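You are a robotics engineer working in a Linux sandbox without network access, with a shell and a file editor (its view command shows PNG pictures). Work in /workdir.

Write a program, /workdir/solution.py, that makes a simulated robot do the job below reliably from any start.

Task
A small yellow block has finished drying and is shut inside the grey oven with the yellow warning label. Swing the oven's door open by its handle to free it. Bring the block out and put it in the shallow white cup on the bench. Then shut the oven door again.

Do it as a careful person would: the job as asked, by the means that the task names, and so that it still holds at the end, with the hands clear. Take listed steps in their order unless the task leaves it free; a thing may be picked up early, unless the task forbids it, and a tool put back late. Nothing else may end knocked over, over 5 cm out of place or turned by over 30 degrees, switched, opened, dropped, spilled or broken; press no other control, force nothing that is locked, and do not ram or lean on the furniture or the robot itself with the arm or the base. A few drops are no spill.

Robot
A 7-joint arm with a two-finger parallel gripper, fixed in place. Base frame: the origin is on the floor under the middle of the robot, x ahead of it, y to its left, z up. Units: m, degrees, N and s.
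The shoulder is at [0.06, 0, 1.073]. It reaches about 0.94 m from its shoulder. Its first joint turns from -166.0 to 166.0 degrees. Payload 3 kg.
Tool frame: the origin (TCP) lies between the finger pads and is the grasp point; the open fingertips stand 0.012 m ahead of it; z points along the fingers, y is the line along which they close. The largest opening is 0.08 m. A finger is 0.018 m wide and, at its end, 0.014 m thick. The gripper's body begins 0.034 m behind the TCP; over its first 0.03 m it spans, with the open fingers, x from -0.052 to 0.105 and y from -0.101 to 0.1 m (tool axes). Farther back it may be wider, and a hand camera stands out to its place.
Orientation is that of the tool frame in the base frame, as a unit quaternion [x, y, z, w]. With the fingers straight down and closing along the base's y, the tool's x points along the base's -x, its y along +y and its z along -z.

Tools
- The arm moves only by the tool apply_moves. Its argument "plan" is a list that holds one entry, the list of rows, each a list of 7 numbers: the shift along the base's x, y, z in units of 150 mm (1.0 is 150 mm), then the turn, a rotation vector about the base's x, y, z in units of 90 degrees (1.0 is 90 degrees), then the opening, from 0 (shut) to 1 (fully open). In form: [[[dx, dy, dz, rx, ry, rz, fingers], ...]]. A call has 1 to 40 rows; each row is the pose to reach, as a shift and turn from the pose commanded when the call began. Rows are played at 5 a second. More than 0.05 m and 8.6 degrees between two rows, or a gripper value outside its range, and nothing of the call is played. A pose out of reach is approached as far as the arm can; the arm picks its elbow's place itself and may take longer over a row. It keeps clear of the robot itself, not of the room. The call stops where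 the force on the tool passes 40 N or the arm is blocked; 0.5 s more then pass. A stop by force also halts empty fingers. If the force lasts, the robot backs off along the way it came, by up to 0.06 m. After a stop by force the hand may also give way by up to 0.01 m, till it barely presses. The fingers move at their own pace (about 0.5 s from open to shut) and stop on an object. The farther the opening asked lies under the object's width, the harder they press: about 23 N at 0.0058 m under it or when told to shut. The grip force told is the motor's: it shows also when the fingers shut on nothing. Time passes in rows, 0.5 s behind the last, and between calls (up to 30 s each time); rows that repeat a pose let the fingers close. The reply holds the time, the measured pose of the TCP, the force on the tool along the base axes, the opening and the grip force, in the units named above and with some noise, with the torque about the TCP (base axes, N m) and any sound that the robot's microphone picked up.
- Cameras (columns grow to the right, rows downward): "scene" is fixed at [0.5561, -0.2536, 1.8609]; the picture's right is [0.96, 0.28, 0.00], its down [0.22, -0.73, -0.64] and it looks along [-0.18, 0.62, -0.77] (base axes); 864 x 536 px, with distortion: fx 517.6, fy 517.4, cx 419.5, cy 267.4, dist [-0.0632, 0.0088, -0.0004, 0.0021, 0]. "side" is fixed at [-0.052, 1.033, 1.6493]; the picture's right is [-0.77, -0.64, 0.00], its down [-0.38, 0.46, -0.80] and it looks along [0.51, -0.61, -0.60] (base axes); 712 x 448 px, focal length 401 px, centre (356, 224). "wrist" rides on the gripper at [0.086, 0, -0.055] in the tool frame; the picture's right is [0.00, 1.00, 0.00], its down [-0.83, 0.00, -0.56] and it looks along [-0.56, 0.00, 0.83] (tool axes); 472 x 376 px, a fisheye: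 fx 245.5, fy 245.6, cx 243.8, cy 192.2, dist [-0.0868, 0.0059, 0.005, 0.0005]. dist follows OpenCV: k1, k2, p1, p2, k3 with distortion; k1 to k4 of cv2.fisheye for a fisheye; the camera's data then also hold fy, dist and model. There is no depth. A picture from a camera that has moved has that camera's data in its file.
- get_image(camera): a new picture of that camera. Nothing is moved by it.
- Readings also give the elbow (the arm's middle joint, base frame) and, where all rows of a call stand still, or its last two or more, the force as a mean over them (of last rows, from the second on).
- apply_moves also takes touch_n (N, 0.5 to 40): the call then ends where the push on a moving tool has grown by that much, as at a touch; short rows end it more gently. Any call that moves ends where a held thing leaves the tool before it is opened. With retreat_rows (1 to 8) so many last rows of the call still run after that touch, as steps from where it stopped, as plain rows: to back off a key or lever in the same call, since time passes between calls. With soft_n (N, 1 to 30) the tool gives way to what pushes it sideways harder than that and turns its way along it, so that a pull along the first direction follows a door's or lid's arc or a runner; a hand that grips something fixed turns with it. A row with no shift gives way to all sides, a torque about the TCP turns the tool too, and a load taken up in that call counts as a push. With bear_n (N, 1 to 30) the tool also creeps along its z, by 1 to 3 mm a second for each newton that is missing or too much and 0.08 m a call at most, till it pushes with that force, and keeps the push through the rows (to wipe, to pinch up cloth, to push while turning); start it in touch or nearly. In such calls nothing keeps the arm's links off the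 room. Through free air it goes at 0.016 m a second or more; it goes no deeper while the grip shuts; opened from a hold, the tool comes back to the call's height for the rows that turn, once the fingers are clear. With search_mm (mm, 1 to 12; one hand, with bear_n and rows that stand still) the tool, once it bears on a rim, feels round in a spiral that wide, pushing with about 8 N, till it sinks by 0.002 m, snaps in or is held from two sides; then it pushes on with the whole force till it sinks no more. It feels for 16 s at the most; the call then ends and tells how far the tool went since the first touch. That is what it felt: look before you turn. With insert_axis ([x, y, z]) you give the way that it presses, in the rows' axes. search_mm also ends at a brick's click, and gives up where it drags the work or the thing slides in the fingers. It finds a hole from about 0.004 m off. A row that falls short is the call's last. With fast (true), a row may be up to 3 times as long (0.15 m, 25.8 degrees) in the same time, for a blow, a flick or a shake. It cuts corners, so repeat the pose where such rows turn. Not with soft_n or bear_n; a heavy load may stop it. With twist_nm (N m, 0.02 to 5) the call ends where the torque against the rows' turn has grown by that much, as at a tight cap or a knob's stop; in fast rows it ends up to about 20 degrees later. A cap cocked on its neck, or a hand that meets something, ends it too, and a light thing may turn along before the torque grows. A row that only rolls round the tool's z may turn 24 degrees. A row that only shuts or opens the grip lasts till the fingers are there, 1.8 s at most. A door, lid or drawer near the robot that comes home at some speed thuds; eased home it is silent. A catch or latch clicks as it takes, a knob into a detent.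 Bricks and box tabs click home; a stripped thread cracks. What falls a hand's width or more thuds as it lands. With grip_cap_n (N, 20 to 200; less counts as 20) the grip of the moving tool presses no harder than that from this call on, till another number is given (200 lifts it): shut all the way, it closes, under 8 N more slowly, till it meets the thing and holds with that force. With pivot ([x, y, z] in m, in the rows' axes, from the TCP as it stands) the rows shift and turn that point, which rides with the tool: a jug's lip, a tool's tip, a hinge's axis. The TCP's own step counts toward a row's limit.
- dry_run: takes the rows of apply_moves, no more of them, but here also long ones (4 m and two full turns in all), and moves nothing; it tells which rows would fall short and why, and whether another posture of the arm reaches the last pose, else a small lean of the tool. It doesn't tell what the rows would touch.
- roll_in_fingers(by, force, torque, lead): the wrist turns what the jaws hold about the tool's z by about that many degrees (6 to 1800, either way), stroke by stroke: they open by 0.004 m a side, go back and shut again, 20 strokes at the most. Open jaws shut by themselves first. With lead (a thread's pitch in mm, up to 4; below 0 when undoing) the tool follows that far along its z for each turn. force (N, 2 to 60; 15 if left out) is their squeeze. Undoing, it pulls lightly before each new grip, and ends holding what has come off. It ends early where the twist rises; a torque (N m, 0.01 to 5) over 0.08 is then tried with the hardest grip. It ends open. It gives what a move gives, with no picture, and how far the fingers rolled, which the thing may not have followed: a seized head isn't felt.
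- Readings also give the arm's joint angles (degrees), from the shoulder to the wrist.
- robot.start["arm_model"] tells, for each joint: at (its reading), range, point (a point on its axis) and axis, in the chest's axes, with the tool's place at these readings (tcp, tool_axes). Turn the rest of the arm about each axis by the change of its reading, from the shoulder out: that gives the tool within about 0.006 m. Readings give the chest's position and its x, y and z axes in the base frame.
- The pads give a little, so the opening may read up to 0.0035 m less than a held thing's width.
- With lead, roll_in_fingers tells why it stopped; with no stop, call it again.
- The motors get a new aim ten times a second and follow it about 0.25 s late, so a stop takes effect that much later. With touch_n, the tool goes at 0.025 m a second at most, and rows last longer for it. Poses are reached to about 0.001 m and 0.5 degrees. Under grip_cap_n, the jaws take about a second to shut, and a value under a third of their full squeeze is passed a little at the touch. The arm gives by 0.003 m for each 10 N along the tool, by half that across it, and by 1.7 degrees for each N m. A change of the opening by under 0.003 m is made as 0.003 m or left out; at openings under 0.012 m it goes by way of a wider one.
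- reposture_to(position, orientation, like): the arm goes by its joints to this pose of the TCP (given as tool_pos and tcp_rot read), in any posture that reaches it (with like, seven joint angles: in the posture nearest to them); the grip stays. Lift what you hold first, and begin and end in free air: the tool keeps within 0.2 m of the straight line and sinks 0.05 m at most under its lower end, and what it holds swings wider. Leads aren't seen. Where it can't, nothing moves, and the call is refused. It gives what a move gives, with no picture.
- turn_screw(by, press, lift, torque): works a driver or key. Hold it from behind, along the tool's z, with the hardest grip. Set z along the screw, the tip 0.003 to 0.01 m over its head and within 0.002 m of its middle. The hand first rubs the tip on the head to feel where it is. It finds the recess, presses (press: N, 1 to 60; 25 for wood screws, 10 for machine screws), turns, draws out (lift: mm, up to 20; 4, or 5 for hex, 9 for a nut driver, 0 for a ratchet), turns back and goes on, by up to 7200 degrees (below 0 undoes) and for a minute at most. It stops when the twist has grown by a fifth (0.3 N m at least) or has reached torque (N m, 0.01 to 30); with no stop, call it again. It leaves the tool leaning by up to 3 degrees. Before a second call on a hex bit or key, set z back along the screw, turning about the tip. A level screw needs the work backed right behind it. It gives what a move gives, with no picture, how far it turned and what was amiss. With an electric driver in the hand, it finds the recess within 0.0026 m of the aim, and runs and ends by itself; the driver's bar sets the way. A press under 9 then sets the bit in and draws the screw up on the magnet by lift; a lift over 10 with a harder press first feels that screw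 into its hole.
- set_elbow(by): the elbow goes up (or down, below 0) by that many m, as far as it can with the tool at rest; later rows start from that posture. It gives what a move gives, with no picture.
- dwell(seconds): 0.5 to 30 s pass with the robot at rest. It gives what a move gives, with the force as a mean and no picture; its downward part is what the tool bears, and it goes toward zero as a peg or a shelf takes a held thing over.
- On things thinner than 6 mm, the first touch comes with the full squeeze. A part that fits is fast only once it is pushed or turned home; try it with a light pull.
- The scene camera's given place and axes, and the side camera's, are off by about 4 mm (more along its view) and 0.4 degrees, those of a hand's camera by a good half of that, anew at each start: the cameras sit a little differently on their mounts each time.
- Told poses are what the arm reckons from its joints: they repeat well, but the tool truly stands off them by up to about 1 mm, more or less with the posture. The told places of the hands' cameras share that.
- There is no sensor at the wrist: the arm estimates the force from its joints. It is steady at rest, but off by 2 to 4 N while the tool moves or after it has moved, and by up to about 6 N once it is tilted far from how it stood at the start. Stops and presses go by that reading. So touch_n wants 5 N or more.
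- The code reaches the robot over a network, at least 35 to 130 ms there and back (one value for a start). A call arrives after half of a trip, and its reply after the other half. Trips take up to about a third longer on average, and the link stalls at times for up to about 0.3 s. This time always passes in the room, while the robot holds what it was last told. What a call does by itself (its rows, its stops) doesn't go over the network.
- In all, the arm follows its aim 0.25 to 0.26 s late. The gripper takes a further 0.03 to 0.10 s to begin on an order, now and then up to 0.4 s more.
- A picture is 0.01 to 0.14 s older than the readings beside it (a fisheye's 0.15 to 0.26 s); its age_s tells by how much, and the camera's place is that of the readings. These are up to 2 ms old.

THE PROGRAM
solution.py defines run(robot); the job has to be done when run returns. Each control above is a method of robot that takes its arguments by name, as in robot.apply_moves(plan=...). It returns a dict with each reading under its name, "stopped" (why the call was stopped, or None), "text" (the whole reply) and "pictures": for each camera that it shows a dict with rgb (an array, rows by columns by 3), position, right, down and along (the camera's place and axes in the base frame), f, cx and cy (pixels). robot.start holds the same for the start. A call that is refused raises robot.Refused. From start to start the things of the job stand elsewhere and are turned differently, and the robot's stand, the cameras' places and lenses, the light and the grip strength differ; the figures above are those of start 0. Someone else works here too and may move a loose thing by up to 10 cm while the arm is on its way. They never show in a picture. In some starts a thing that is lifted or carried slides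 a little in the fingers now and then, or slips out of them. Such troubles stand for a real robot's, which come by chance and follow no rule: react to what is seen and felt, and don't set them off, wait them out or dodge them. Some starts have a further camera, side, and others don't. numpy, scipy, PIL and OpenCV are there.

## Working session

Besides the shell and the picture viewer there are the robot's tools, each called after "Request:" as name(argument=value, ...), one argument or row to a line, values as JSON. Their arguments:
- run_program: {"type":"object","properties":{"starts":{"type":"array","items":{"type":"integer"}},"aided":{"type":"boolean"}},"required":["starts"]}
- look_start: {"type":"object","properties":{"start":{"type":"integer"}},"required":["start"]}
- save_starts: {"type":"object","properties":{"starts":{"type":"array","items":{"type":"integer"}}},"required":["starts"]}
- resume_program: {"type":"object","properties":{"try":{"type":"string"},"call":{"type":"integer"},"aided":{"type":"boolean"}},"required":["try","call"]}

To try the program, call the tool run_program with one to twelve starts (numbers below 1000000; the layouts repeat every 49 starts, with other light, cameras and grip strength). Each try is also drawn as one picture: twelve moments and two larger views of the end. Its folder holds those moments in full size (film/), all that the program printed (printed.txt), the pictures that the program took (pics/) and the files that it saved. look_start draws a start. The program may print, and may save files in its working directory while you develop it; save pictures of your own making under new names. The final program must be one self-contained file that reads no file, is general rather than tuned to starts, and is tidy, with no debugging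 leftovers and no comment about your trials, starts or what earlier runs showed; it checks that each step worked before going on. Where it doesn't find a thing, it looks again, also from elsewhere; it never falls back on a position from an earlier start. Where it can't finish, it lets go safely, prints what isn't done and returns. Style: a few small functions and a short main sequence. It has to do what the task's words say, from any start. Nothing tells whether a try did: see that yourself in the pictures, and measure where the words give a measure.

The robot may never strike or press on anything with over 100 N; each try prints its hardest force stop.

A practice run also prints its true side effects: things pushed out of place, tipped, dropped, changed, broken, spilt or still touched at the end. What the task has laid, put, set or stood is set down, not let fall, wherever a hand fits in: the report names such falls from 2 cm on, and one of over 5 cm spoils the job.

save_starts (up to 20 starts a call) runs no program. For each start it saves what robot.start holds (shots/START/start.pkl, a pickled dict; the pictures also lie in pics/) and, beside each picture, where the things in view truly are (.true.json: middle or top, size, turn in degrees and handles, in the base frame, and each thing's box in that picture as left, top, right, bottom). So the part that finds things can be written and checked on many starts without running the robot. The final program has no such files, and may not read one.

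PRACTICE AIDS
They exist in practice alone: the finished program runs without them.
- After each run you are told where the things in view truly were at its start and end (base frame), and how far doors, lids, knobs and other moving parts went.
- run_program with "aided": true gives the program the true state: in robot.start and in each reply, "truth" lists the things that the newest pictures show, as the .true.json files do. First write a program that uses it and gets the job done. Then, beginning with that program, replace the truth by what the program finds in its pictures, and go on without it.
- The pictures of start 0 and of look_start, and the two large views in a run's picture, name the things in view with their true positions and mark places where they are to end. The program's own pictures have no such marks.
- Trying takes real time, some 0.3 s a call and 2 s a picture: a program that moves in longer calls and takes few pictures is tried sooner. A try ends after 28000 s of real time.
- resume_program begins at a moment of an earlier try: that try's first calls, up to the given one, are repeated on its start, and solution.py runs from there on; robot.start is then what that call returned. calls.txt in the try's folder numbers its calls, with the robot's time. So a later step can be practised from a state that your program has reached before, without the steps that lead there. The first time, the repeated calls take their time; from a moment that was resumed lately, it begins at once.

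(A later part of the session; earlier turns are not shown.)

```bash
cd /workdir; cat src/a_model.py src/b_plan.py
```

```text
"""Open the drying oven, put its yellow block into the white cup and shut the oven again.

The oven is found by its yellow label. Everything else is reckoned in the oven's frame: the origin
lies on the floor under the door's hinge, x points into the oven, y toward the handle and z up.
Each move is first tried on a model of the arm and the bench, and each step is checked afterwards.
Units are m, degrees and N.
"""
import itertools
from collections import namedtuple
from contextlib import contextmanager

import cv2
import numpy as np
from scipy.optimize import least_squares
from scipy.spatial.transform import Rotation

# ---------------------------------------------------------------- sizes of the things

BENCH_Z, SHELF_Z, OVEN_FLOOR_Z, BENCH_EDGE_X = 0.80, 1.02, 0.93, -0.276
LABEL_MIDDLE, LABEL_HALF = np.array([0.0, 0.159, 1.150]), np.array([0.0, 0.055, 0.025])
RED_PARTS = np.array([[0.016, 0.212, 0.865], [0.010, 0.361, 0.865]])  # display and switch
HANDLE_X, HANDLE_Y, HANDLE_WIDTH = -0.036, 0.380, 0.012
CUP_RADIUS, CUP_RIM_Z, CUP_FLOOR_Z = 0.0485, 0.845, 0.804
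BLOCK_SIZES = [(0.050, 0.035, 0.025), (0.050, 0.025, 0.035), (0.035, 0.025, 0.050)]  # as it may lie
BLOCK_BEVEL = 0.0035
CARD_SIDE, CARD_THICKNESS = 0.13, 0.004  # the cardboard samples that lie in a row on the bench
CARD_SPOT, OTHER_CARDS = (-0.18, -0.32), [(-0.18, -0.12), (-0.18, -0.52)]  # the middle one is borrowed

# Obstacles: lowest corner, highest corner and the radius by which the box is grown.
BENCH = [
    ((BENCH_EDGE_X, -3, 0), (3, 3, BENCH_Z), 0),        # bench
    ((-3, -3, 0), (3, 3, 0.62), 0),                     # all that is much lower
    ((0.016, 0.002, 0.8), (0.41, 0.028, 1.231), 0),     # oven: hinge wall
    ((0.016, 0.396, 0.8), (0.41, 0.422, 1.231), 0),     # handle wall
    ((0.016, 0.002, 1.206), (0.41, 0.422, 1.231), 0),   # roof
    ((0.016, 0.002, 0.8), (0.41, 0.422, OVEN_FLOOR_Z), 0),
    ((0.023, 0.002, 1.0), (0.41, 0.422, SHELF_Z), 0),
    ((0.008, 0.35, 0.85), (0.016, 0.372, 0.88), 0.008),  # power switch
    ((-0.115, 0.65, 0.8), (0.22, 0.85, 0.88), 0.005),   # balance and its glass case
    ((-0.02, 0.645, 0.8), (0.22, 0.855, 1.12), 0.005),
    ((-0.04, -0.7, 0.8), (0.5, -0.21, 1.35), 0),        # tester
    ((-0.08, 1.2, 0.8), (0.5, 2.0, 1.25), 0),           # parcel scale
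    ((0.18, -3, 1.231), (3, 3, 3), 0),                  # chimney and wall shelf
    ((-3, -3, 0), (-1.35, 3, 3), 0),                    # far side of the aisle
]
DOOR = [
    ((0.001, 0.0, 0.915), (0.015, 0.422, 1.231), 0),
    ((HANDLE_X, HANDLE_Y, 1.08), (0, HANDLE_Y, 1.20), HANDLE_WIDTH / 2),
]
# The robot's stand, its mast and the mast's head, reckoned from the shoulder.
STAND = ([((0, 0, -0.6), (0, 0, -0.56), 0.25), ((-0.22, 0.16, -0.4), (-0.22, 0.16, 0.42), 0.035)]
         + [((-0.195, y, 0.467), (-0.195, y, 0.467), 0.068) for y in (0.11, 0.16, 0.21)])

# ---------------------------------------------------------------- the arm's model

# For each joint: offset along x, offset along z, twist, and sign and zero of its reading.
JOINTS = [(0, 0, 0, 1, 0), (0, 0, -90, 1, 0), (0, 0.316, 90, 1, 0), (0.0825, 0, 90, -1, 0),
          (-0.0825, 0.384, -90, 1, 0), (0, 0, 90, -1, 180), (0.088, 0, 90, 1, 45)]
JOINT_SIGNS = np.array([joint[3] for joint in JOINTS])
JOINT_RANGE = np.array([(-164, 164), (-99, 99), (-164, 164), (28, 172), (-164, 164), (-33, 160),
                        (-209, 119)], float).T
SHOULDER = (0.06, 0, 0)  # from the chest
WRIST_TO_TCP, FULL_OPENING, TOOL = 0.207, 0.08, 7
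CAMERA_PLACE, CAMERA_PITCH = np.array([0.086, 0, -0.055]), 34.0
FINGERS_DOWN = np.diag([-1.0, 1.0, -1.0])

# Balls that cover the robot: x, y, z and radius in mm, in the frame of their link.
LINK_BALLS = {
    0: [(0, 0, -160, 62), (0, 0, -95, 60), (0, -30, -30, 60), (0, -75, 0, 57)],
    1: [(0, 0, 30, 60), (0, 0, 75, 57), (0, -60, 40, 57), (0, -120, 10, 58), (0, -170, 0, 58)],
    2: [(0, 0, -100, 60), (20, 10, -55, 57), (55, 40, -25, 55), (82, 60, 0, 53)],
    3: [(0, 0, 0, 55), (0, 0, 60, 53), (-40, 35, 35, 55), (-75, 70, 5, 57), (-82, 110, 0, 57)],
    4: [(0, 0, -230, 57), (0, 30, -190, 52), (0, 65, -150, 38), (0, 80, -110, 36),
        (0, 88, -65, 38), (0, 85, -5, 50), (0, 40, 0, 50)],
    5: [(0, 0, 0, 50), (45, 0, 0, 47), (88, 45, 0, 48), (88, 5, 0, 48)],
}
HAND_BALLS = (
    [(0, 0, z, 46) for z in (-180, -155, -132)] + [(x, -68, -130, 24) for x in (-15, 15)]
    + [(0, 75, -118, 14), (0, 0, -105, 33), (60, 0, -83, 12)] + [(90, y, -66, 19) for y in (-9, 9)]
    + [(0, y, z, 25) for y in (-77, -46, -15, 15, 46, 77) for z in (-88, -60)]
    + [(x, y, -43, 9) for x in (-10, 10) for y in (-93, -70, -48, -24, 0, 24, 48, 70, 93)]
    + [(x, y, z, 9) for x in (-11, 11) for y in (-94, 93) for z in (-58, -72, -86, -100)]
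    + [(-48, y, -51, 5) for y in (-12, 12)] + [(-36, 0, -66, 19)])
FINGER_BALLS = [(x, y, z, 3) for x in (-7, 7)  # y counts from the pad's face
                for y, z in ((3, 10), (12, 10), (12, -3), (17.5, -14), (20.5, -19), (23.5, -25))]


Balls = namedtuple("Balls", "link place radius side room")
Block = namedtuple("Block", "middle yaw size floor")
Card = namedtuple("Card", "x y yaw quarters")  # the quarter turns of its print; None if it lies face down
Held = namedtuple("Held", "grip corners size")  # the pose that took the block; its corners in the tool
FORBIDDEN = 100.0  # the least cost of what cannot be done


def cover(load=()):
    """The robot's balls and the points of a held load, each with the room that it wants."""
    rows = [(link, *ball, 0, 10) for link, balls in LINK_BALLS.items() for ball in balls]
    rows += [(TOOL, *ball, 0, 5) for ball in HAND_BALLS]
    rows += [(TOOL, x, side * y, z, r, side, 2) for side in (-1, 1) for x, y, z, r in FINGER_BALLS]
    rows += [(TOOL, *(1000 * point), 0, 0, 2) for point in load]
    link, x, y, z, radius, side, room = np.array(rows).T
    return Balls(link.astype(int), np.c_[x, y, z] / 1000, radius / 1000, side, room / 1000)


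# A path is an array of poses with these columns; DOOR_ANGLE and GAP say how the door and the
# fingers stand at that pose.
X, Y, Z, YAW, TILT, ROLL, DOOR_ANGLE, GAP = range(8)


class Trouble(Exception):
    """A step has not worked."""


def turn(axis, degrees):
    """Rotation matrices about X, Y or Z."""
    angle = np.radians(degrees)
    i, j = (axis + 1) % 3, (axis + 2) % 3
    matrix = np.zeros(np.shape(angle) + (3, 3))
    matrix[..., axis, axis] = 1
    matrix[..., i, i] = matrix[..., j, j] = np.cos(angle)
    matrix[..., j, i], matrix[..., i, j] = np.sin(angle), -np.sin(angle)
    return matrix


def turned(matrix, vector):
    return (matrix @ np.asarray(vector, float)[..., None])[..., 0]


def columns(*values):
    return np.stack(np.broadcast_arrays(*values), -1).astype(float)


def pose_at(place, yaw, tilt, roll, door, gap):
    return columns(*np.moveaxis(place, -1, 0), yaw, tilt, roll, door, gap)


def tool_axes(pose):
    """The fingers point down, roll about themselves, tilt toward +x and turn about the vertical."""
    return (turn(Z, pose[..., YAW]) @ turn(Y, -pose[..., TILT]) @ FINGERS_DOWN
            @ turn(Z, pose[..., ROLL]))


def shifted(pose, shift):
    moved = pose.copy()
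    moved[..., :3] += shift
    return moved


def backed_off(pose, distance):
    return shifted(pose, -distance * tool_axes(pose)[..., Z])


def through(corners, steps):
    """Straight legs through the corners, each with its number of steps."""
    legs = [corners[0][..., None, :]]
    for start, end, count in zip(corners, corners[1:], steps):
        share = np.arange(1, count + 1)[:, None] / count
        legs.append(start[..., None, :] + share * (end - start)[..., None, :])
    return np.concatenate(legs, -2)


def box_distance(points, low, high, radius):
    """Distance of points (x, y and z first) from a grown box, below zero inside it."""
    over = [np.maximum(np.float32(a) - p, p - np.float32(b)) for p, a, b in zip(points, low, high)]
    outside = np.sqrt(sum(np.maximum(o, 0) ** 2 for o in over))
    return outside + np.minimum(np.maximum(np.maximum(over[0], over[1]), over[2]), 0) - radius


def bench_room(points):
    """How far points on the bench lie from its edge and from all that is fixed to it."""
    x, y = points[..., X], points[..., Y]
    return np.min([x - BENCH_EDGE_X] + [box_distance((x, y, BENCH_Z + 0.03 + 0 * x), *box)
                                        for box in BENCH[2:]], axis=0)


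class Model:
    """Where the robot, the door, the cup and the block stand in the oven's frame."""

    def __init__(self, shoulder):
        self.shoulder = shoulder
        self.oven = np.zeros(3)  # x and y of the hinge, and the oven's yaw, in the base frame
        self.bench_boxes, self.door_boxes = [], []
        self.door = 0.0
        self.cup = self.block = None
        self.balls = cover()

    def loaded(self):
        return (self.balls.radius == 0).any()

    def spare_bench(self, points):
        """How far points on the bench lie from its edge, from what is fixed and from what is loose."""
        return np.min([bench_room(points)] + [np.linalg.norm(points[..., :2] - thing[:2], axis=-1) - CUP_RADIUS
                                              for thing in (self.cup, *OTHER_CARDS)], axis=0)

    def from_base(self, point):
        return (point - np.r_[self.oven[:2], 0]) @ turn(Z, self.oven[2])

    def to_base(self, pose):
        """Place and axes of the tool in the base frame."""
        heading = turn(Z, self.oven[2])
        return turned(heading, pose[..., :3]) + np.r_[self.oven[:2], 0], heading @ tool_axes(pose)

    def frames(self, joints):
        """Origins and axes of the seven links and of the tool."""
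        place, axes = self.from_base(self.shoulder), turn(Z, -self.oven[2])
        places, all_axes = [], []
        for angle, (a, d, twist, sign, zero) in zip(np.moveaxis(joints, -1, 0), JOINTS):
            axes = axes @ turn(X, twist) @ turn(Z, 0 * angle)
            place = place + a * axes[..., X] + d * axes[..., Z]
            axes = axes @ turn(Z, sign * angle + zero)
            places.append(place)
            all_axes.append(axes)
        places.append(place + WRIST_TO_TCP * axes[..., Z])
        all_axes.append(axes @ turn(Z, 135))
        return np.stack(places, -2), np.stack(all_axes, -3)

    def reach(self, joints, pose, rounds):
        """Move the joints to the pose by the least motion, as the arm's own control does."""
        goal = tool_axes(pose)
        for _ in range(rounds):
            places, axes = self.frames(joints)
            hinges = axes[:, :TOOL, :, Z] * JOINT_SIGNS[:, None]
            effect = np.concatenate(
                [np.cross(hinges, places[:, TOOL:] - places[:, :TOOL]), 0.3 * hinges], -1)
            error = np.c_[pose[:, :3] - places[:, TOOL],
                          0.15 * np.cross(axes[:, TOOL], goal, axis=1).sum(-1)]
            damped = effect.swapaxes(1, 2) @ effect + 1e-5 * np.eye(6)
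            step = np.degrees(effect @ np.linalg.solve(damped, error[..., None]))[..., 0]
            step /= np.maximum(1, np.abs(step).max(1, keepdims=True) / 30)
            joints = np.clip(joints + step, *JOINT_RANGE)
        return joints

    def follow(self, joints, paths):
        """The joints at each pose of each path."""
        track = [joints]
        for pose in paths.swapaxes(0, 1)[1:]:
            track.append(self.reach(track[-1], pose, 3))
        return np.stack(track, 1)

    def ball_places(self, track, gap):
        places, axes = self.frames(track)
        points = np.empty((3,) + track.shape[:-1] + self.balls.link.shape, np.float32)
        for link in set(self.balls.link):
            part = self.balls.link == link
            spots = axes[..., link, :, :] @ self.balls.place[part].T + places[..., link, :, None]
            if link == TOOL:
                spots += axes[..., TOOL, :, Y, None] * (np.asarray(gap)[..., None, None] / 2
                                                        * self.balls.side[part])
            points[..., part] = np.moveaxis(spots, -2, 0)
        return points

    def room(self, points, door):
        """The distance of points (x, y and z first) from the door and from all that is fixed."""
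        x, y, z = points
        stand = [(self.from_base(self.shoulder + low), self.from_base(self.shoulder + high), radius)
                 for low, high, radius in STAND]
        angle = np.radians(door, dtype=np.float32)[..., None]
        on_door = (x * np.cos(angle) + y * np.sin(angle), y * np.cos(angle) - x * np.sin(angle), z)
        free = np.ones_like(x)
        for where, boxes in ((points, self.bench_boxes + stand), (on_door, self.door_boxes)):
            for box in boxes:
                np.minimum(free, box_distance(where, *box), out=free)
        return free

    def clearance(self, points, door):
        """The free room round each ball, with the balls at these points."""
        x, y, z = points
        free = self.room(points, door)
        if self.cup is not None:
            off_wall = np.hypot(x - self.cup[X], y - self.cup[Y]) - CUP_RADIUS
            free = np.minimum(free, np.hypot(off_wall, np.maximum(z - CUP_RIM_Z, 0)) - 0.004)
        if self.block is not None:
            body = (self.balls.side == 0) & (self.balls.radius > 0)
            local = np.moveaxis(points[..., body], 0, -1) - self.block.middle
            local = np.moveaxis(local @ turn(Z, self.block.yaw), -1, 0)
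            free[..., body] = np.minimum(
                free[..., body], box_distance(local, -self.block.size / 2, self.block.size / 2, 0))
        far = (self.balls.link >= 5) & (self.balls.side == 0)
        for ball in np.flatnonzero(self.balls.link <= 2):
            apart = np.sqrt(((points[..., far] - points[..., ball, None]) ** 2).sum(0))
            free[..., far] = np.minimum(free[..., far], apart - self.balls.radius[ball] - 0.02)
        return free - self.balls.radius

    def risk(self, track, door, gap):
        """A cost for each track, which is FORBIDDEN or more if the track cannot be driven."""
        free = self.clearance(self.ball_places(track, gap), door)
        room = free.min(-2) / self.balls.room - 0.5
        to_stops = np.minimum(track - JOINT_RANGE[0], JOINT_RANGE[1] - track).min(-2) / 6 - 1
        margins = np.concatenate([room, to_stops], -1)
        fault = np.maximum(-margins, 0).max(-1)
        near = np.exp(-np.maximum(margins, 0))
        cramped_start = (np.clip(0.03 - free[:, 0].min(-1), 0, 0.03) / 0.01) ** 2
        return near.max(-1) + 0.3 * near.sum(-1) + cramped_start + (fault > 0) * (FORBIDDEN + 10 * fault)

    def path_cost(self, joints, paths):
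        track = self.follow(joints, paths)
        places, axes = self.frames(track)
        miss = (np.abs(places[..., TOOL, :] - paths[..., :3]).max((1, 2))
                + 0.1 * np.abs(axes[..., TOOL, :, :] - tool_axes(paths)).max((1, 2, 3)))
        jerks = np.abs(np.diff(track, axis=1, prepend=track[:, :1])).max(2)
        cost = ((jerks / 25) ** 4).sum(1) + (miss > 0.002) * (10 * FORBIDDEN + 1000 * miss)
        reached = miss <= 0.002
        cost[reached] += self.risk(track[reached], paths[reached, :, DOOR_ANGLE],
                                   paths[reached, :, GAP])
        return cost

    def can_follow(self, joints, path):
        return self.path_cost(self.reach(joints[None], path[:1], 4), path[None])[0] < FORBIDDEN


# ---------------------------------------------------------------- planning

CUP_TILT = 18  # a grip with this tilt gets into near and far cups alike
RANDOM = np.random.default_rng(0)
USUAL_POSTURES = np.array([(-60, -60, -70, 50, -150, -10, -190), (60, 50, 70, 150, 150, 130, 100)])

# A task has free numbers within bounds; draw(numbers) gives paths and what is disliked about them.
Task = namedtuple("Task", "name bounds draw")
Plan = namedtuple("Plan", "path joints numbers cost")

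# A card is pinched near a corner: so far from its rear and its lower edge, and turned up by skew.
Pinch = namedtuple("Pinch", "depth inset skew")
PINCHES = [Pinch(0.022, 0.022, 4), Pinch(0.013, 0.016, 9), Pinch(0.005, 0.011, 12)]
TURNING_PINCH = Pinch(0.015, 0.015, -56)  # the hand clears the bench before and after a quarter turn
CARD_DROOP = 4  # the card is taken with so much less skew, which the shelf then makes up
OVERHANG_X, TURNING_Y = BENCH_EDGE_X + 0.024, 0.1  # a card's middle: for a pinch, and to be turned

# Two level fingertips push a thing from behind; one corner of the shut fingers drags it by its top.
Touch = namedtuple("Touch", "gap tilts cants")
PUSH, DRAG = Touch(0.06, (3, 25), (0, 0)), Touch(0.001, (30, 55), (5, 25))


def evolve(judge, people, spread, rounds, brood=160):
    """Breed rows toward the least cost; judge(rows) gives the rows, put right, and their costs."""
    people, costs = judge(people)
    for share in np.geomspace(0.25, 0.02, rounds):
        best = np.argsort(costs)[:max(4, int(100 * share))]
        parents = people[RANDOM.choice(best, brood)]
        changed = RANDOM.random(parents.shape) < 0.6
        young, young_costs = judge(parents + share * spread * changed * RANDOM.normal(size=parents.shape))
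        people, costs = np.r_[people[best], young], np.r_[costs[best], young_costs]
    return people[costs.argmin()], costs.min()


def plan(model, task, joints, rounds=16, tries=3, shunned=()):
    """The best path for a task and the posture to begin it in, or None if there is none."""
    low, high = np.array(task.bounds, float).T

    def judge(rows):
        numbers = np.clip(rows[:, 7:], low, high)
        paths, dislike = task.draw(*numbers.T)
        starts = model.reach(rows[:, :7], paths[:, 0], 12)
        detour = np.linalg.norm(starts - joints, axis=1) / 400
        leaning_back = (np.minimum(starts[:, 1] + 35, 0) / 30) ** 2
        dislike = dislike + sum(20 * (np.abs(starts - posture).max(1) < 25) for posture in shunned)
        return np.c_[starts, numbers], model.path_cost(starts, paths) + dislike + detour + leaning_back

    for _ in range(tries):
        numbers = RANDOM.uniform(low, high, (1200, len(low)))
        postures = RANDOM.uniform(*USUAL_POSTURES, (len(numbers), 7))
        reach_out = model.to_base(task.draw(*numbers.T)[0][:, 0])[0] - model.shoulder
        postures[:, 0] += np.degrees(np.arctan2(reach_out[:, Y], reach_out[:, X]))
        postures[::4] = joints
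        best, cost = evolve(judge, np.c_[postures, numbers], np.r_[[120] * 7, high - low], rounds)
        if cost < FORBIDDEN:
            return Plan(task.draw(*best[7:, None])[0][0], best[:7], best[7:], cost)
    return None


def plan_transfer(model, start, end, gap):
    """Postures that lead from one posture to another, clear of everything."""
    end_points = model.ball_places(np.array([start, end]), gap)
    end_room = model.clearance(end_points, model.door)

    def judge(rows, count=12):
        rows = np.clip(rows, *np.tile(JOINT_RANGE, 2))
        ends = [np.broadcast_to(q, rows[:, :7].shape) for q in (start, end)]
        track = through([ends[0], rows[:, :7], rows[:, 7:], ends[1]], [count] * 3)
        points = model.ball_places(track, gap)
        room = model.clearance(points, model.door)
        from_ends = np.linalg.norm(points[..., None, :] - end_points[:, None, None], axis=0)
        wanted = np.minimum((end_room - 0.003 + 0.12 * from_ends).min(2), 0.02)
        fault = np.maximum(wanted - room, 0).max((1, 2))
        near = np.exp((0.02 - np.maximum(room, 0).min(2)) / 0.015).mean(1)
        length = np.sqrt(36 * (np.diff(track, axis=1) ** 2).sum((1, 2))) / 200
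        tip = points[..., -1]
        stride = np.linalg.norm(np.diff(tip, axis=2), axis=0).max(1)
        x, _, z = points[..., -8:].mean(3)  # a load is kept over the bench, and the block low down
        fall = np.maximum(BENCH_EDGE_X + 0.12 - x, 0) / 0.03 + (model.block is None) * (z - BENCH_Z) / 0.07
        cost = 3 * near + length + (stride / 0.06) ** 4 + model.loaded() * fall.mean(1)
        return rows, cost + (fault > (0.005 if count > 12 else 0)) * FORBIDDEN * (1 + 10 * fault)

    straight = np.r_[(2 * start + end) / 3, (start + 2 * end) / 3]
    for spread in (25, 45, 70, 25, 45, 70, 90):
        rows = straight + RANDOM.normal(size=(400, 14)) * RANDOM.uniform(0, spread, (400, 1))
        rows[0] = straight
        best, cost = evolve(judge, rows, np.full(14, 3 * spread), 10, brood=100)
        if max(cost, judge(best[None], count=240)[1][0]) < FORBIDDEN:
            return [start, best[:7], best[7:], end]
    raise Trouble("there is no clear way for the arm")


def look_task(model, target, distances, headings, slopes):
    """Aim the wrist camera at a target, from within ranges of distance, heading and downward slope."""
    def draw(flip, distance, heading, slope, pitch, aside):
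        sight = turned(turn(Z, heading) @ turn(Y, slope), [1, 0, 0])
        upright = flip > 0
        pose = pose_at(target - distance[:, None] * sight, heading + aside,
                       90 - slope + np.where(upright, pitch, -pitch), 180 * upright, model.door, FULL_OPENING)
        pose = shifted(pose, -turned(tool_axes(pose), CAMERA_PLACE))
        dislike = (2 * (distance - distances[0]) / np.ptp(distances) + (aside / 40) ** 2
                   + ((pitch - CAMERA_PITCH) / 50) ** 2
                   + sum(((v - np.mean(r)) / np.ptp(r)) ** 2 for v, r in ((heading, headings), (slope, slopes))))
        line = target - np.linspace(0.05, distance, 16).T[..., None] * sight[:, None]
        hidden = np.maximum(0.02 - model.room(np.moveaxis(line, -1, 0), model.door).min(1), 0)
        return pose[:, None], dislike + (hidden > 0) * (FORBIDDEN + 1000 * hidden)
    pitches = (8, 16) if model.loaded() else (8, 40)
    return Task("a place to look from", [(-1, 1), distances, headings, slopes, pitches, (-20, 20)], draw)


def door_task(start, ends):
    """Take the handle with the door at start, swing it to an angle within ends, and back off."""
    def draw(end, height, *attitude):
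        share = np.linspace(0, 1, 17)
        blend = np.array([(1 - share) ** 2, 2 * share * (1 - share), share ** 2])
        tilt, askew = np.array(attitude[:3]).T @ blend, np.array(attitude[3:]).T @ blend
        angle = start + (end - start)[:, None] * share
        bar = turned(turn(Z, angle), columns(HANDLE_X, HANDLE_Y, height[:, None]))
        arc = pose_at(bar, angle + askew, tilt, 0, angle, 0.04)
        paths = np.concatenate([backed_off(arc[:, :1], 0.07), backed_off(arc[:, :1], 0.03), arc,
                                backed_off(arc[:, -1:], 0.03), backed_off(arc[:, -1:], 0.07)], 1)
        twisting = np.ptp(tilt, axis=1) ** 2 + np.ptp(askew, axis=1) ** 2
        return paths, (max(ends) - end) / 25 + twisting / 60 ** 2 + ((askew / 45) ** 2).mean(1)
    return Task("swing the door", [ends, (1.11, 1.178)] + [(15, 80)] * 3 + [(-55, 55)] * 3, draw)


def pick_task(model, block):
    """Come from outside, stand ready, straddle the block, lift it a little and go out again."""
    def draw(side, askew, tilt, roll, rise, swerve, height):
        side = np.round(side)
        yaw = block.yaw + 90 * side + askew
        grip = pose_at(block.middle + columns(0, 0, block.size[Z] / 2 - height), yaw, tilt, 180 * np.round(roll),
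                       model.door, np.minimum(block_width(block, yaw) + 0.034, FULL_OPENING))
        outside = shifted(grip, turned(turn(Z, yaw) @ turn(Y, rise), [-0.055, 0, 0]))
        away = shifted(outside, turned(turn(Z, yaw + swerve) @ turn(Y, rise), [-0.055, 0, 0]))
        paths = through([away, outside, grip, shifted(grip, [0, 0, 0.01]), outside, away], [2, 2, 1, 2, 2])
        unfit = (tilt / 40) ** 2 if block.floor == SHELF_Z else ((tilt - CUP_TILT) / 8) ** 2 + 2 * np.round(roll)
        return paths, (1.5 * (side % 2) + (askew / 10) ** 2 + unfit + (90 - rise) / 90
                       + (swerve / 60) ** 2 + ((height - 0.004) / 0.004) ** 2)
    bounds = [(-2.5, 2.5), (-20, 20), (0, 60), (-0.49, 1.49), (8, 90), (-50, 50), (0.002, 0.012)]
    return Task("take the block", bounds, draw)


def block_width(block, yaw):
    """The block's width between fingers that are turned to about that yaw."""
    return np.where(np.round((yaw - block.yaw) / 90) % 2, block.size[X], block.size[Y])


def put_task(model, held, places, floor):
    """Lower the held block to a floor, or as near to it as can be, within ranges of x and y."""
    def draw(x, y, yaw, lean, short):
        pose = pose_at(np.zeros(3), yaw, held.grip[TILT] + lean, held.grip[ROLL], model.door, held.grip[GAP])
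        points = held.corners @ tool_axes(pose).swapaxes(1, 2)
        spot = columns(x, y, floor + 0.002 + short)
        pose = shifted(pose, spot - np.c_[points.mean(1)[:, :2], points[..., Z].min(1)])
        dislike = (lean / 8) ** 2 + short / 0.004
        if floor == BENCH_Z:
            dislike = dislike + (np.maximum(0.12 - model.spare_bench(spot), 0) / 0.04) ** 2 + ((x + 0.1) / 0.05) ** 2
        return through([shifted(pose, [0, 0, 0.08]), pose], [4]), dislike
    return Task("set the block down", [*places, (-180, 180), (-15, 25), (0, 0.025)], draw)


def fingertip(pose):
    """From the TCP to the lowest point of the fingertips; of a level edge, to its middle."""
    axes = tool_axes(pose)
    sides = np.sign(np.round(-axes[..., Z, :2], 9))
    return turned(axes, columns(0.009 * sides[..., X], (pose[..., GAP] / 2 + 0.014) * sides[..., Y], 0.012))


def held_card(pinch, ahead, up):
    """A point of the pinched card in the tool's frame."""
    return turned(turn(Y, pinch.skew), columns(up - pinch.inset, 0, ahead - pinch.depth))


def card_outline(pinch):
    """Points round the pinched card, without its lowest 5 mm, which are meant to touch."""
    return [held_card(pinch, ahead, max(up, 0.005))
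            for ahead, up in itertools.product(np.linspace(0, CARD_SIDE, 5), repeat=2)
            if {ahead, up} & {0, CARD_SIDE}]


def stroke_task(model, block, tip, tilts, gaps, droop):
    """Bring a tip over the block, lower it onto the block and draw it toward the oven's mouth.

    A tip that may droop first dips, so that the shelf sets it right, and passes high over the block.
    """
    way = np.array([0.065, np.clip(block.middle[Y], 0.17, 0.25), block.middle[Z]]) - block.middle
    way[X] = min(way[X], 0)
    dip = block.size[Z] + 0.007 if droop else 0

    def draw(yaw, tilt, roll, gap, along, across, share, early, lift):
        roll = 180 + roll + np.copysign(5, roll)  # a corner takes the block along; a level edge slips
        pose = pose_at(np.zeros(3), yaw, tilt, roll, model.door, gap)
        pitched = pose_at(np.zeros(3), yaw, tilt + np.degrees(lift / 0.17), roll, model.door, gap)
        offset = turned(turn(Z, block.yaw), columns(along, across, 0) * block.size + [0, 0, block.size[Z] / 2])
        press = shifted(pose, block.middle + offset - tip(pose))
        high = shifted(pitched, block.middle + offset - tip(pitched) + columns(0, 0, 0.006 + lift))
        end = shifted(press, share[:, None] * way)
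        over_press, over_end = shifted(press, [0, 0, 0.006]), shifted(end, [0, 0, 0.006])
        outside = shifted(over_end, columns(-0.03 - over_end[:, X] - tip(pose)[:, X], 0, dip / 3))
        before = np.minimum(early / max(np.linalg.norm(way), 0.06), 1)[:, None] * way
        corners = [outside, over_end, shifted(over_press, before), shifted(over_press, before - [0, 0, dip]),
                   shifted(high, before), high, over_press, press, end]
        dislike = (3 * (1 - share) + (np.minimum(offset[:, X] - 0.003, 0) / 0.009) ** 2
                   + (along / 0.35) ** 2 + (across / 0.3) ** 2 + 5 * early + ((droop - lift) / 0.01) ** 2)
        return through(corners, [3, 3, 1, 2, 3, 1, 1, 5]), dislike
    bounds = [(-45, 45), tilts, (-25, 25), gaps, (-0.38, 0.38), (-0.3, 0.3), (0.3, 1), (0.06, 0.2), (0, droop)]
    return Task("draw the block forward", bounds, draw)


def rake_task(model, block, pinch):
    """A stroke with the far, lower corner of a card."""
    def tip(pose):
        return turned(tool_axes(pose), held_card(pinch, CARD_SIDE, 0))
    return stroke_task(model, block, tip, (55, 86 - pinch.skew), (CARD_THICKNESS,) * 2, 0.02)


def slide_task(model, touch, top, start, end):
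    """Feel for a top, then trail the fingertips from one spot to another at about that height."""
    heading = np.degrees(np.arctan2(start[Y] - end[Y], start[X] - end[X]))
    spots = np.array([top, top, top, start, start, end, end]) + columns(0, 0, [0.07, 0.004, 0.01, 0.01, 0, 0, 0.07])

    def draw(tilt, cant, flip):
        pose = pose_at(np.zeros(3), heading, tilt, cant + 180 * np.round(flip), model.door, touch.gap)
        return np.stack([shifted(pose, spot - fingertip(pose)) for spot in spots], 1), (tilt / 30) ** 2
    return Task("slide a thing along the bench", [touch.tilts, touch.cants, (-0.49, 1.49)], draw)


def pinch_task(model, card, pinch, sides):
    """Pinch a card that stands out over the bench's edge, with the hand level, and lift it."""
    def draw(side):
        side = np.where(side > 0, 1, -1)
        pose = pose_at(np.zeros(3), card[2] - side * pinch.skew, 90, 90 * side, model.door, 0.03)
        middle = np.r_[card[:2], BENCH_Z + CARD_THICKNESS / 2]
        pose = shifted(pose, middle - turned(tool_axes(pose), held_card(pinch, CARD_SIDE / 2, CARD_SIDE / 2)))
        return through([backed_off(pose, 0.06), pose, shifted(pose, [0, 0, 0.06])], [2, 1]), 0.0 * side
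    return Task("take the card", [sides], draw)
```

```bash
cd /workdir; cat src/c_see.py src/d_arm.py
```

```text
# ---------------------------------------------------------------- seeing

LABEL_COLOUR, CARD_COLOUR = (34, 65, 0.52), (20, 42, 0.44)  # least and most hue, least saturation
BLOCK_COLOUR, PURE_BLOCK_COLOUR = (28, 60, 0.50), (33, 60, 0.65)  # the second leaves cardboard out
BENCH_COLOUR = np.array([1.11, 1.0, 0.82])
COMPASS = turn(Z, np.arange(0, 360, 15))[:, :2, X].T
SIGNS = np.array(list(itertools.product((-1, 1), repeat=3)))
LABEL = LABEL_MIDDLE + SIGNS[:4] * LABEL_HALF
CARD = SIGNS[::2] * [CARD_SIDE / 2, CARD_SIDE / 2, 0] + [0, 0, BENCH_Z + CARD_THICKNESS]


def unit(vectors):
    return vectors / np.linalg.norm(vectors, axis=-1, keepdims=True)


def placed(points, frame):
    """Points of a frame, given by its x, y and yaw, in the frame in which that one stands."""
    return points @ turn(Z, frame[2]).T + np.r_[frame[:2], 0]


class View:
    """A picture, with its camera's place and axes reckoned in the given frame."""

    def __init__(self, picture, frame, tint=1.0):
        heading = turn(Z, frame[2])
        self.rgb = np.asarray(picture["rgb"], np.float32) * np.float32(tint)
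        self.eye = (picture["position"] - np.r_[frame[:2], 0]) @ heading
        self.axes = np.array([picture["right"], picture["down"], picture["along"]]) @ heading
        self.focal = np.array([picture["f"], picture.get("fy", picture["f"])])
        self.centre = np.array([picture["cx"], picture["cy"]])
        self.fisheye = picture.get("model") == "fisheye"
        self.lens = np.array(picture.get("dist", np.zeros(5)), float)

    def bent(self, flat):
        """What the lens makes of the points of a pinhole picture."""
        k, (x, y) = self.lens, np.moveaxis(flat, -1, 0)
        square = x * x + y * y + 1e-12
        if self.fisheye:
            angle = np.arctan(np.sqrt(square))
            return flat * (angle * np.polyval([*k[::-1], 1], angle ** 2) / np.sqrt(square))[..., None]
        return (flat * np.polyval([k[4], k[1], k[0], 1], square)[..., None] + columns(
            2 * k[2] * x * y + k[3] * (square + 2 * x * x), k[2] * (square + 2 * y * y) + 2 * k[3] * x * y))

    def sample(self, image, points):
        """The image's values at a grid of points, and zero where they are out of sight."""
        local = (points - self.eye) @ self.axes.T
        pixels = self.bent(local[..., :2] / np.maximum(local[..., 2:], 1e-6)) * self.focal + self.centre
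        pixels[unit(local)[..., 2] < 0.5] = -9
        return cv2.remap(image, pixels.astype(np.float32), None, cv2.INTER_LINEAR)

    def rays(self, pixels):
        bent = (pixels - self.centre) / self.focal
        flat = bent
        for _ in range(40):
            flat = flat + bent - self.bent(flat)
        return unit(np.c_[flat, np.ones(len(flat))] @ self.axes)

    def patches(self, colour):
        """The patches of a colour."""
        fine = cv2.resize(cv2.GaussianBlur(self.rgb, (0, 0), 0.7), None, fx=3, fy=3)
        hue, saturation, value = cv2.split(cv2.cvtColor(fine, cv2.COLOR_RGB2HSV))
        mask = (hue > colour[0]) & (hue < colour[1]) & (saturation > colour[2]) & (value > 8)
        mask = cv2.morphologyEx(mask.astype(np.uint8), cv2.MORPH_OPEN, np.ones((5, 5)))
        outlines = cv2.findContours(mask, cv2.RETR_EXTERNAL, cv2.CHAIN_APPROX_NONE)[0]
        return [Patch(self, self.rays((outline[::2, 0] - 1) / 3)) for outline in outlines
                if cv2.contourArea(outline) > 400]


class Patch:
    """A patch of colour, known by the rays to its outline."""

    def __init__(self, view, rays):
        self.view, self.rays, self.sight = view, rays, unit(rays.mean(0))
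        self.across = np.linalg.svd(self.sight[None])[2][1:]
        self.outline = self.flat(rays)
        self.extent = (self.outline @ COMPASS).max(0)
        self.radius = self.extent.max()
        self.tolerance = 0.7 + 0.04 * self.radius  # in pixels

    def flat(self, offsets):
        """Pixels in a picture that is taken straight toward the patch."""
        return self.view.focal[0] * offsets @ self.across.T / np.maximum(offsets @ self.sight, 1e-3)[:, None]

    def place(self, height):
        """Where the patch lies, if it lies at that height."""
        return self.view.eye + self.sight * max((height - self.view.eye[Z]) / self.sight[Z], 0)

    def overhang(self, corners):
        """By how many pixels a body with these corners stands out over the patch on each side."""
        return (self.flat(corners - self.view.eye) @ COMPASS).max(0) - self.extent

    def misfit(self, corners):
        """By how many pixels each point of the outline lies outside a body with these corners."""
        seen = self.flat(corners - self.view.eye)
        hull = seen[cv2.convexHull(seen.astype(np.float32), returnPoints=False)[:, 0]]
        outward = unit(np.roll(hull, -1, 0) - hull) @ [[0, -1], [1, 0]]
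        return (self.outline @ outward.T - (hull * outward).sum(1)).max(1)


def fit(patches, corners, frame):
    """The x, y and yaw near frame at which a body best fills the patches, and the misfit left."""
    def misfits(numbers):
        body, halo = placed(corners, numbers), numbers[3]
        return np.concatenate([np.r_[patch.misfit(body) - halo, patch.overhang(body) + halo] for patch in patches]
                              + [[halo - 1] * 4])
    found = least_squares(misfits, [*frame, 1], x_scale=[0.001, 0.001, 1, 1], loss="soft_l1", f_scale=0.5, max_nfev=25)
    return found.x[:3], np.abs(found.fun).mean() / np.mean([patch.tolerance for patch in patches])


def match(patch, corners, yaws):
    """Fit a body to a patch, beginning with the best of these yaws. A good misfit is below 1."""
    middle = corners.mean(0)
    frames = [np.r_[(patch.place(middle[Z]) - turn(Z, yaw) @ middle)[:2], yaw] for yaw in yaws]
    errors = [np.abs(patch.overhang(placed(corners, frame))).mean() for frame in frames]
    if min(errors) > 5 * patch.tolerance:
        return frames[0], np.inf
    return fit([patch], corners, frames[np.argmin(errors)])


def block_at(place, yaw, size, floor):
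    return Block(np.r_[place[:2], floor + size[Z] / 2], yaw, np.array(size), floor)


def block_corners(size, floor):
    """The corners of the block, with its rounded edges taken as bevels."""
    halves = np.array(size) / 2 - BLOCK_BEVEL * (1 - np.eye(3))
    return (SIGNS[:, None] * halves).reshape(-1, 3) + [0, 0, floor + size[Z] / 2]


def bench_tint(view, spot):
    """The gains that would give the bench near a spot its own colour in this picture."""
    strip = columns(*np.meshgrid(np.linspace(-0.25, -0.05, 20), spot[Y] + np.linspace(-0.2, 0.2, 40)), BENCH_Z)
    colours = view.sample(view.rgb, strip).reshape(-1, 3)
    colours = colours[colours[:, 1] > 30]
    return BENCH_COLOUR / np.median(colours / colours[:, 1:2], axis=0) if len(colours) > 50 else 1.0


def spot_oven(views):
    """The oven's frame, from a yellow label that has the red display and switch below it."""
    around = columns(0, *np.mgrid[-0.02:0.021:0.005, -0.02:0.021:0.005]).reshape(-1, 3)
    found = []
    for view in views:
        redness = (view.rgb[..., 0] - view.rgb[..., 1:].max(2)) / (view.rgb[..., 0] + 10)
        for patch in view.patches(LABEL_COLOUR):
            x, y, _ = patch.place(LABEL_MIDDLE[Z])
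            if 0.3 < np.hypot(x, y) < 1.4:
                frame, misfit = match(patch, LABEL, np.degrees(np.arctan2(y, x)) + np.arange(-60, 61, 10))
                red = view.sample(redness, placed(RED_PARTS[:, None] + around, frame)).max(1)
                if misfit < 0.6 and red.min() > 0.5:
                    found.append((misfit - red.min(), frame))
    return min(found, key=lambda find: find[0])[1] if found else None


def spot_door(view):
    """The door's angle and the patch of its label, or None."""
    angles = np.arange(-6, 115, 0.2)
    found = []
    for patch in view.patches(LABEL_COLOUR):
        errors = [np.abs(patch.overhang(placed(LABEL, [0, 0, angle]))).mean() for angle in angles]
        if min(errors) < 0.5 * patch.radius and patch.radius > 20:
            found.append((min(errors), angles[np.argmin(errors)], patch))
    return min(found, key=lambda find: find[0])[1:] if found else None


def roundness(view, grid, pitch):
    """For each point of a level grid, how well the picture's edges round it follow the cup's rim."""
    shade = view.sample(np.log(view.rgb.mean(2) + 10), grid)
    seen = cv2.erode((shade > 3).astype(np.uint8), np.ones((5, 5)))
    shade = cv2.GaussianBlur(shade, (0, 0), 0.002 / pitch)
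    slope = (cv2.Sobel(shade, -1, 1, 0) + 1j * cv2.Sobel(shade, -1, 0, 1)) * seen / (8 * pitch)
    edges = slope ** 2 / (np.abs(slope) ** 2 + 15 ** 2)
    span = pitch * np.arange(-int(0.056 / pitch), int(0.056 / pitch) + 1)
    offset = span + 1j * span[:, None]
    band = np.exp(-((np.abs(offset) - CUP_RADIUS) / 0.002) ** 2)
    ring = band / band.sum() * np.exp(2j * np.angle(offset))
    return sum(cv2.filter2D(part(edges).astype(np.float32), -1, part(ring), borderType=cv2.BORDER_CONSTANT)
               for part in (np.real, np.imag))


def spot_cup(view, middle, reach):
    """The middle of the cup's rim, if it is seen on the bench within reach of a place."""
    pitch, least = (0.001, 0.46) if reach < 0.2 else (0.002, 0.58)
    span = np.arange(-reach - 0.06, reach + 0.06, pitch)
    grid = columns(*np.meshgrid(middle[X] + span[np.abs(span) < 0.4], middle[Y] + span), CUP_RIM_Z)
    score = roundness(view, grid, pitch) * (bench_room(grid) > 0.025)
    return grid.reshape(-1, 3)[score.argmax()] if score.max() > least else None


def yellow_in_cup(view, cup):
    """The area of bright yellow that is seen inside the cup."""
    x, y = np.mgrid[-0.05:0.05:0.001, -0.05:0.05:0.001]
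    colours = view.sample(view.rgb, cup + columns(x, y, -0.015))
    hue, saturation, value = cv2.split(cv2.cvtColor(colours, cv2.COLOR_RGB2HSV))
    yellow = (hue > BLOCK_COLOUR[0]) & (hue < BLOCK_COLOUR[1]) & (saturation > BLOCK_COLOUR[2])
    return 1e-6 * np.sum(yellow & (value > 0.3 * value.max()) & (np.hypot(x, y) < CUP_RADIUS - 0.007))


def floor_under(patch, cup):
    """The height of the shelf or the bench, if a patch lies on one of them."""
    x, y, _ = patch.place(SHELF_Z + 0.0125)
    if 0.01 < x < 0.42 and 0.02 < y < 0.41 and patch.view.eye[X] < x:
        return SHELF_Z
    place = patch.place(BENCH_Z + 0.0125)
    return BENCH_Z if bench_room(place) > -0.01 and CUP_RADIUS < np.hypot(*(place - cup)[:2]) < 1 else None


def block_fits(patches, cup, near):
    """The blocks that would fill the patches, each with a doubt that grows with its distance from a place."""
    for patch in patches:
        floor = floor_under(patch, cup)
        for rank, size in enumerate(BLOCK_SIZES if floor else []):
            frame, misfit = match(patch, block_corners(size, floor), range(0, 180, 10))
            if misfit < (2.5 if floor == SHELF_Z else 1):  # the oven's shade frays the outline
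                doubt = (misfit + 0.2) * (1.6 if rank else 1) + 3 * np.hypot(*(frame[:2] - near[:2]))
                yield doubt, block_at(frame, frame[2], size, floor)


def spot_block(view, cup, near):
    """The block, in the cup, on the shelf or on the bench, or None."""
    if 0.0007 < yellow_in_cup(view, cup) < 0.003:
        return block_at(cup, 0.0, BLOCK_SIZES[0], CUP_FLOOR_Z)
    found = (list(block_fits(view.patches(BLOCK_COLOUR), cup, near))
             or list(block_fits(view.patches(PURE_BLOCK_COLOUR), cup, near)))
    return min(found, key=lambda find: find[0])[1] if found else None


def shows_block(view, block):
    """Whether a view shows the block within a centimetre of where it is thought to lie."""
    corners = placed(block_corners(block.size, block.floor), [*block.middle[:2], block.yaw])
    centimetre = 0.01 * view.focal[0] / np.linalg.norm(block.middle - view.eye)
    return any(np.abs(patch.overhang(corners)).max() < centimetre
               for colour in (BLOCK_COLOUR, PURE_BLOCK_COLOUR) for patch in view.patches(colour))


def ink(view, frame):
    """How dark the strokes are on that strip of a card which bears the print."""
    strip = columns(*np.mgrid[-0.012:0.018:0.0015, 0.012:0.05:0.0015], BENCH_Z + CARD_THICKNESS)
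    shade = view.sample(view.rgb[..., 0], placed(strip, frame)) + 1
    return np.mean(1 - shade / cv2.morphologyEx(shade, cv2.MORPH_CLOSE, np.ones((7, 7))))


def spot_card(view, near, reach):
    """The borrowed cardboard sample, if it is seen within reach of a place. It may touch the other ones."""
    for patch in view.patches(CARD_COLOUR):
        outline = view.eye[:2] + patch.rays[:, :2] * (BENCH_Z - view.eye[Z]) / patch.rays[:, Z:]
        own = np.abs(outline[:, None] - OTHER_CARDS).max(2).min(1) > CARD_SIDE / 2 + 0.015
        if own.mean() < 0.2:
            continue
        (x, y, yaw), misfit = match(Patch(view, patch.rays[own]), CARD, range(-45, 45, 10))
        if misfit < 1 and np.hypot(x - near[X], y - near[Y]) < reach and bench_room(np.array([x, y])) > 0:
            yaw = (yaw + 45) % 90 - 45
            inks = [ink(view, [x, y, yaw + 90 * quarters]) for quarters in range(4)]
            return Card(x, y, yaw, np.argmax(inks) if max(inks) > 0.07 else None)
    return None


# ---------------------------------------------------------------- moving

class Arm:
    """The robot, driven by poses in the oven's frame."""

    def __init__(self, robot):
        self.robot = robot
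        self.model = Model(np.add(robot.start["chest position"], SHOULDER))
        self.cameras = list(robot.start["pictures"])
        self.tint = 1.0
        self.gap, self.held = FULL_OPENING, None
        self.card = CARD_SPOT
        self.card_home = self.cup_home = None  # where they belong, once they may have been moved
        self.note(robot.start)

    def note(self, reply):
        self.joints = np.array(reply["joint angles"], float)
        self.width, self.stopped = reply["gripper_width"], reply.get("stopped")
        self.force = reply["ft_force"] @ turn(Z, self.model.oven[2])
        self.aim = np.array(reply["tool_pos"]), Rotation.from_quat(reply["tcp_rot"])
        self.place = self.model.from_base(self.aim[0])

    def play(self, aims, bearing=False, **options):
        """Play one row for each aim. A hand that bears on something stands off its aim a little."""
        place, axes = self.aim
        rows = [[*(p - place) / 0.15, *(a * axes.inv()).as_rotvec(degrees=True) / 90,
                 self.gap / FULL_OPENING] for p, a in aims]
        self.note(self.robot.apply_moves(plan=[np.array(rows).tolist()], **options))
        if bearing and not self.stopped:
            self.aim = aims[-1]

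    def steer(self, places, all_axes, stride, **options):
        """Go through places and axes of the base frame in straight legs; tell whether it ended there."""
        aims = [self.aim]
        for place, axes in zip(places, all_axes):
            last_place, last_axes = aims[-1]
            swing = (Rotation.from_matrix(axes) * last_axes.inv()).as_rotvec()
            count = int(max(np.linalg.norm(place - last_place) / stride, np.linalg.norm(swing) / 0.1)) + 1
            aims += [(last_place + share * (place - last_place), Rotation.from_rotvec(share * swing) * last_axes)
                     for share in np.arange(1, count + 1) / count]
        for first in range(1, len(aims), 40):
            self.play(aims[first:first + 40], **options)
            if self.stopped:
                return False
        return True

    def go(self, path, stride=0.02, **options):
        if not self.steer(*self.model.to_base(np.atleast_2d(path)), stride, **options):
            raise Trouble(f"the arm was stopped on its way: {self.stopped}")

    def nudge(self, shift, stride=0.01, **options):
        place, axes = self.aim
        return self.steer([place + turn(Z, self.model.oven[2]) @ shift], [axes.as_matrix()], stride, **options)

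    def feel(self, shift, force=6):
        """Move gently by a shift till something is touched; tell whether it was."""
        return not self.nudge(shift, 0.002, touch_n=force)

    def back_off(self, distance):
        self.nudge(-distance * self.aim[1].as_matrix()[:, Z] @ turn(Z, self.model.oven[2]))

    def set_gap(self, gap, **options):
        self.gap = gap
        self.play([self.aim] * 3, **options)

    def hold(self, held):
        self.held, self.model.block, self.model.balls = held, None, cover(held.corners)

    def loaded(self):
        return self.held is not None and self.width > 0.015

    def release(self, gap):
        if gap != self.gap:
            self.set_gap(gap)
        self.held, self.model.balls = None, cover()

    def step_to(self, posture):
        """Go to a posture close by: by the joints or, if that is refused, in a straight line."""
        places, axes = self.model.frames(posture)
        place, axes = placed(places[TOOL], self.model.oven), turn(Z, self.model.oven[2]) @ axes[TOOL]
        try:
            self.note(self.robot.reposture_to(position=place.tolist(), like=posture.tolist(),
                                              orientation=Rotation.from_matrix(axes).as_quat().tolist()))
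        except self.robot.Refused:
            self.steer([place], [axes], 0.025)
        if self.stopped:
            raise Trouble(f"the arm was stopped on its way: {self.stopped}")

    def transfer(self, joints):
        """Go to a posture through free air, in short steps; plan anew if the elbow strays."""
        for leeway in (15, 15, 20, np.inf):
            corners = plan_transfer(self.model, self.joints, joints, max(self.gap, self.width))
            steps = [int(np.abs(b - a).max() / 35) + 1 for a, b in zip(corners, corners[1:])]
            for posture in through(corners, steps)[1:-1]:
                self.step_to(posture)
                if np.abs(self.joints - posture).max() > leeway:
                    break
            else:
                break
        self.step_to(joints)

    def begin(self, task, best=None):
        """Bring the arm to the beginning of a task's path, and return that path."""
        missed = []
        for _ in range(3):
            best = best or plan(self.model, task, self.joints, shunned=missed)
            if best is None:
                raise Trouble(f"there is no clear way to {task.name}")
            if self.gap > 0 and best.path[0, GAP] != self.gap:
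                self.set_gap(best.path[0, GAP])
            self.transfer(best.joints)
            if self.model.can_follow(self.joints, best.path):
                return best.path
            missed.append(best.joints)
            best = None
        raise Trouble(f"the arm does not take a posture to {task.name}")

    def view(self, camera="wrist"):
        picture = self.robot.get_image(camera=camera)["pictures"][camera]
        return View(picture, self.model.oven, self.tint if camera == "wrist" else 1.0)

    def look(self, target, distances, headings, slopes):
        """A view of a target from the wrist, if there is a place to take it from."""
        task = look_task(self.model, np.asarray(target), distances, headings, slopes)
        best = plan(self.model, task, self.joints, rounds=10, tries=2)
        if best:
            self.begin(task, best)
        return self.view()
```

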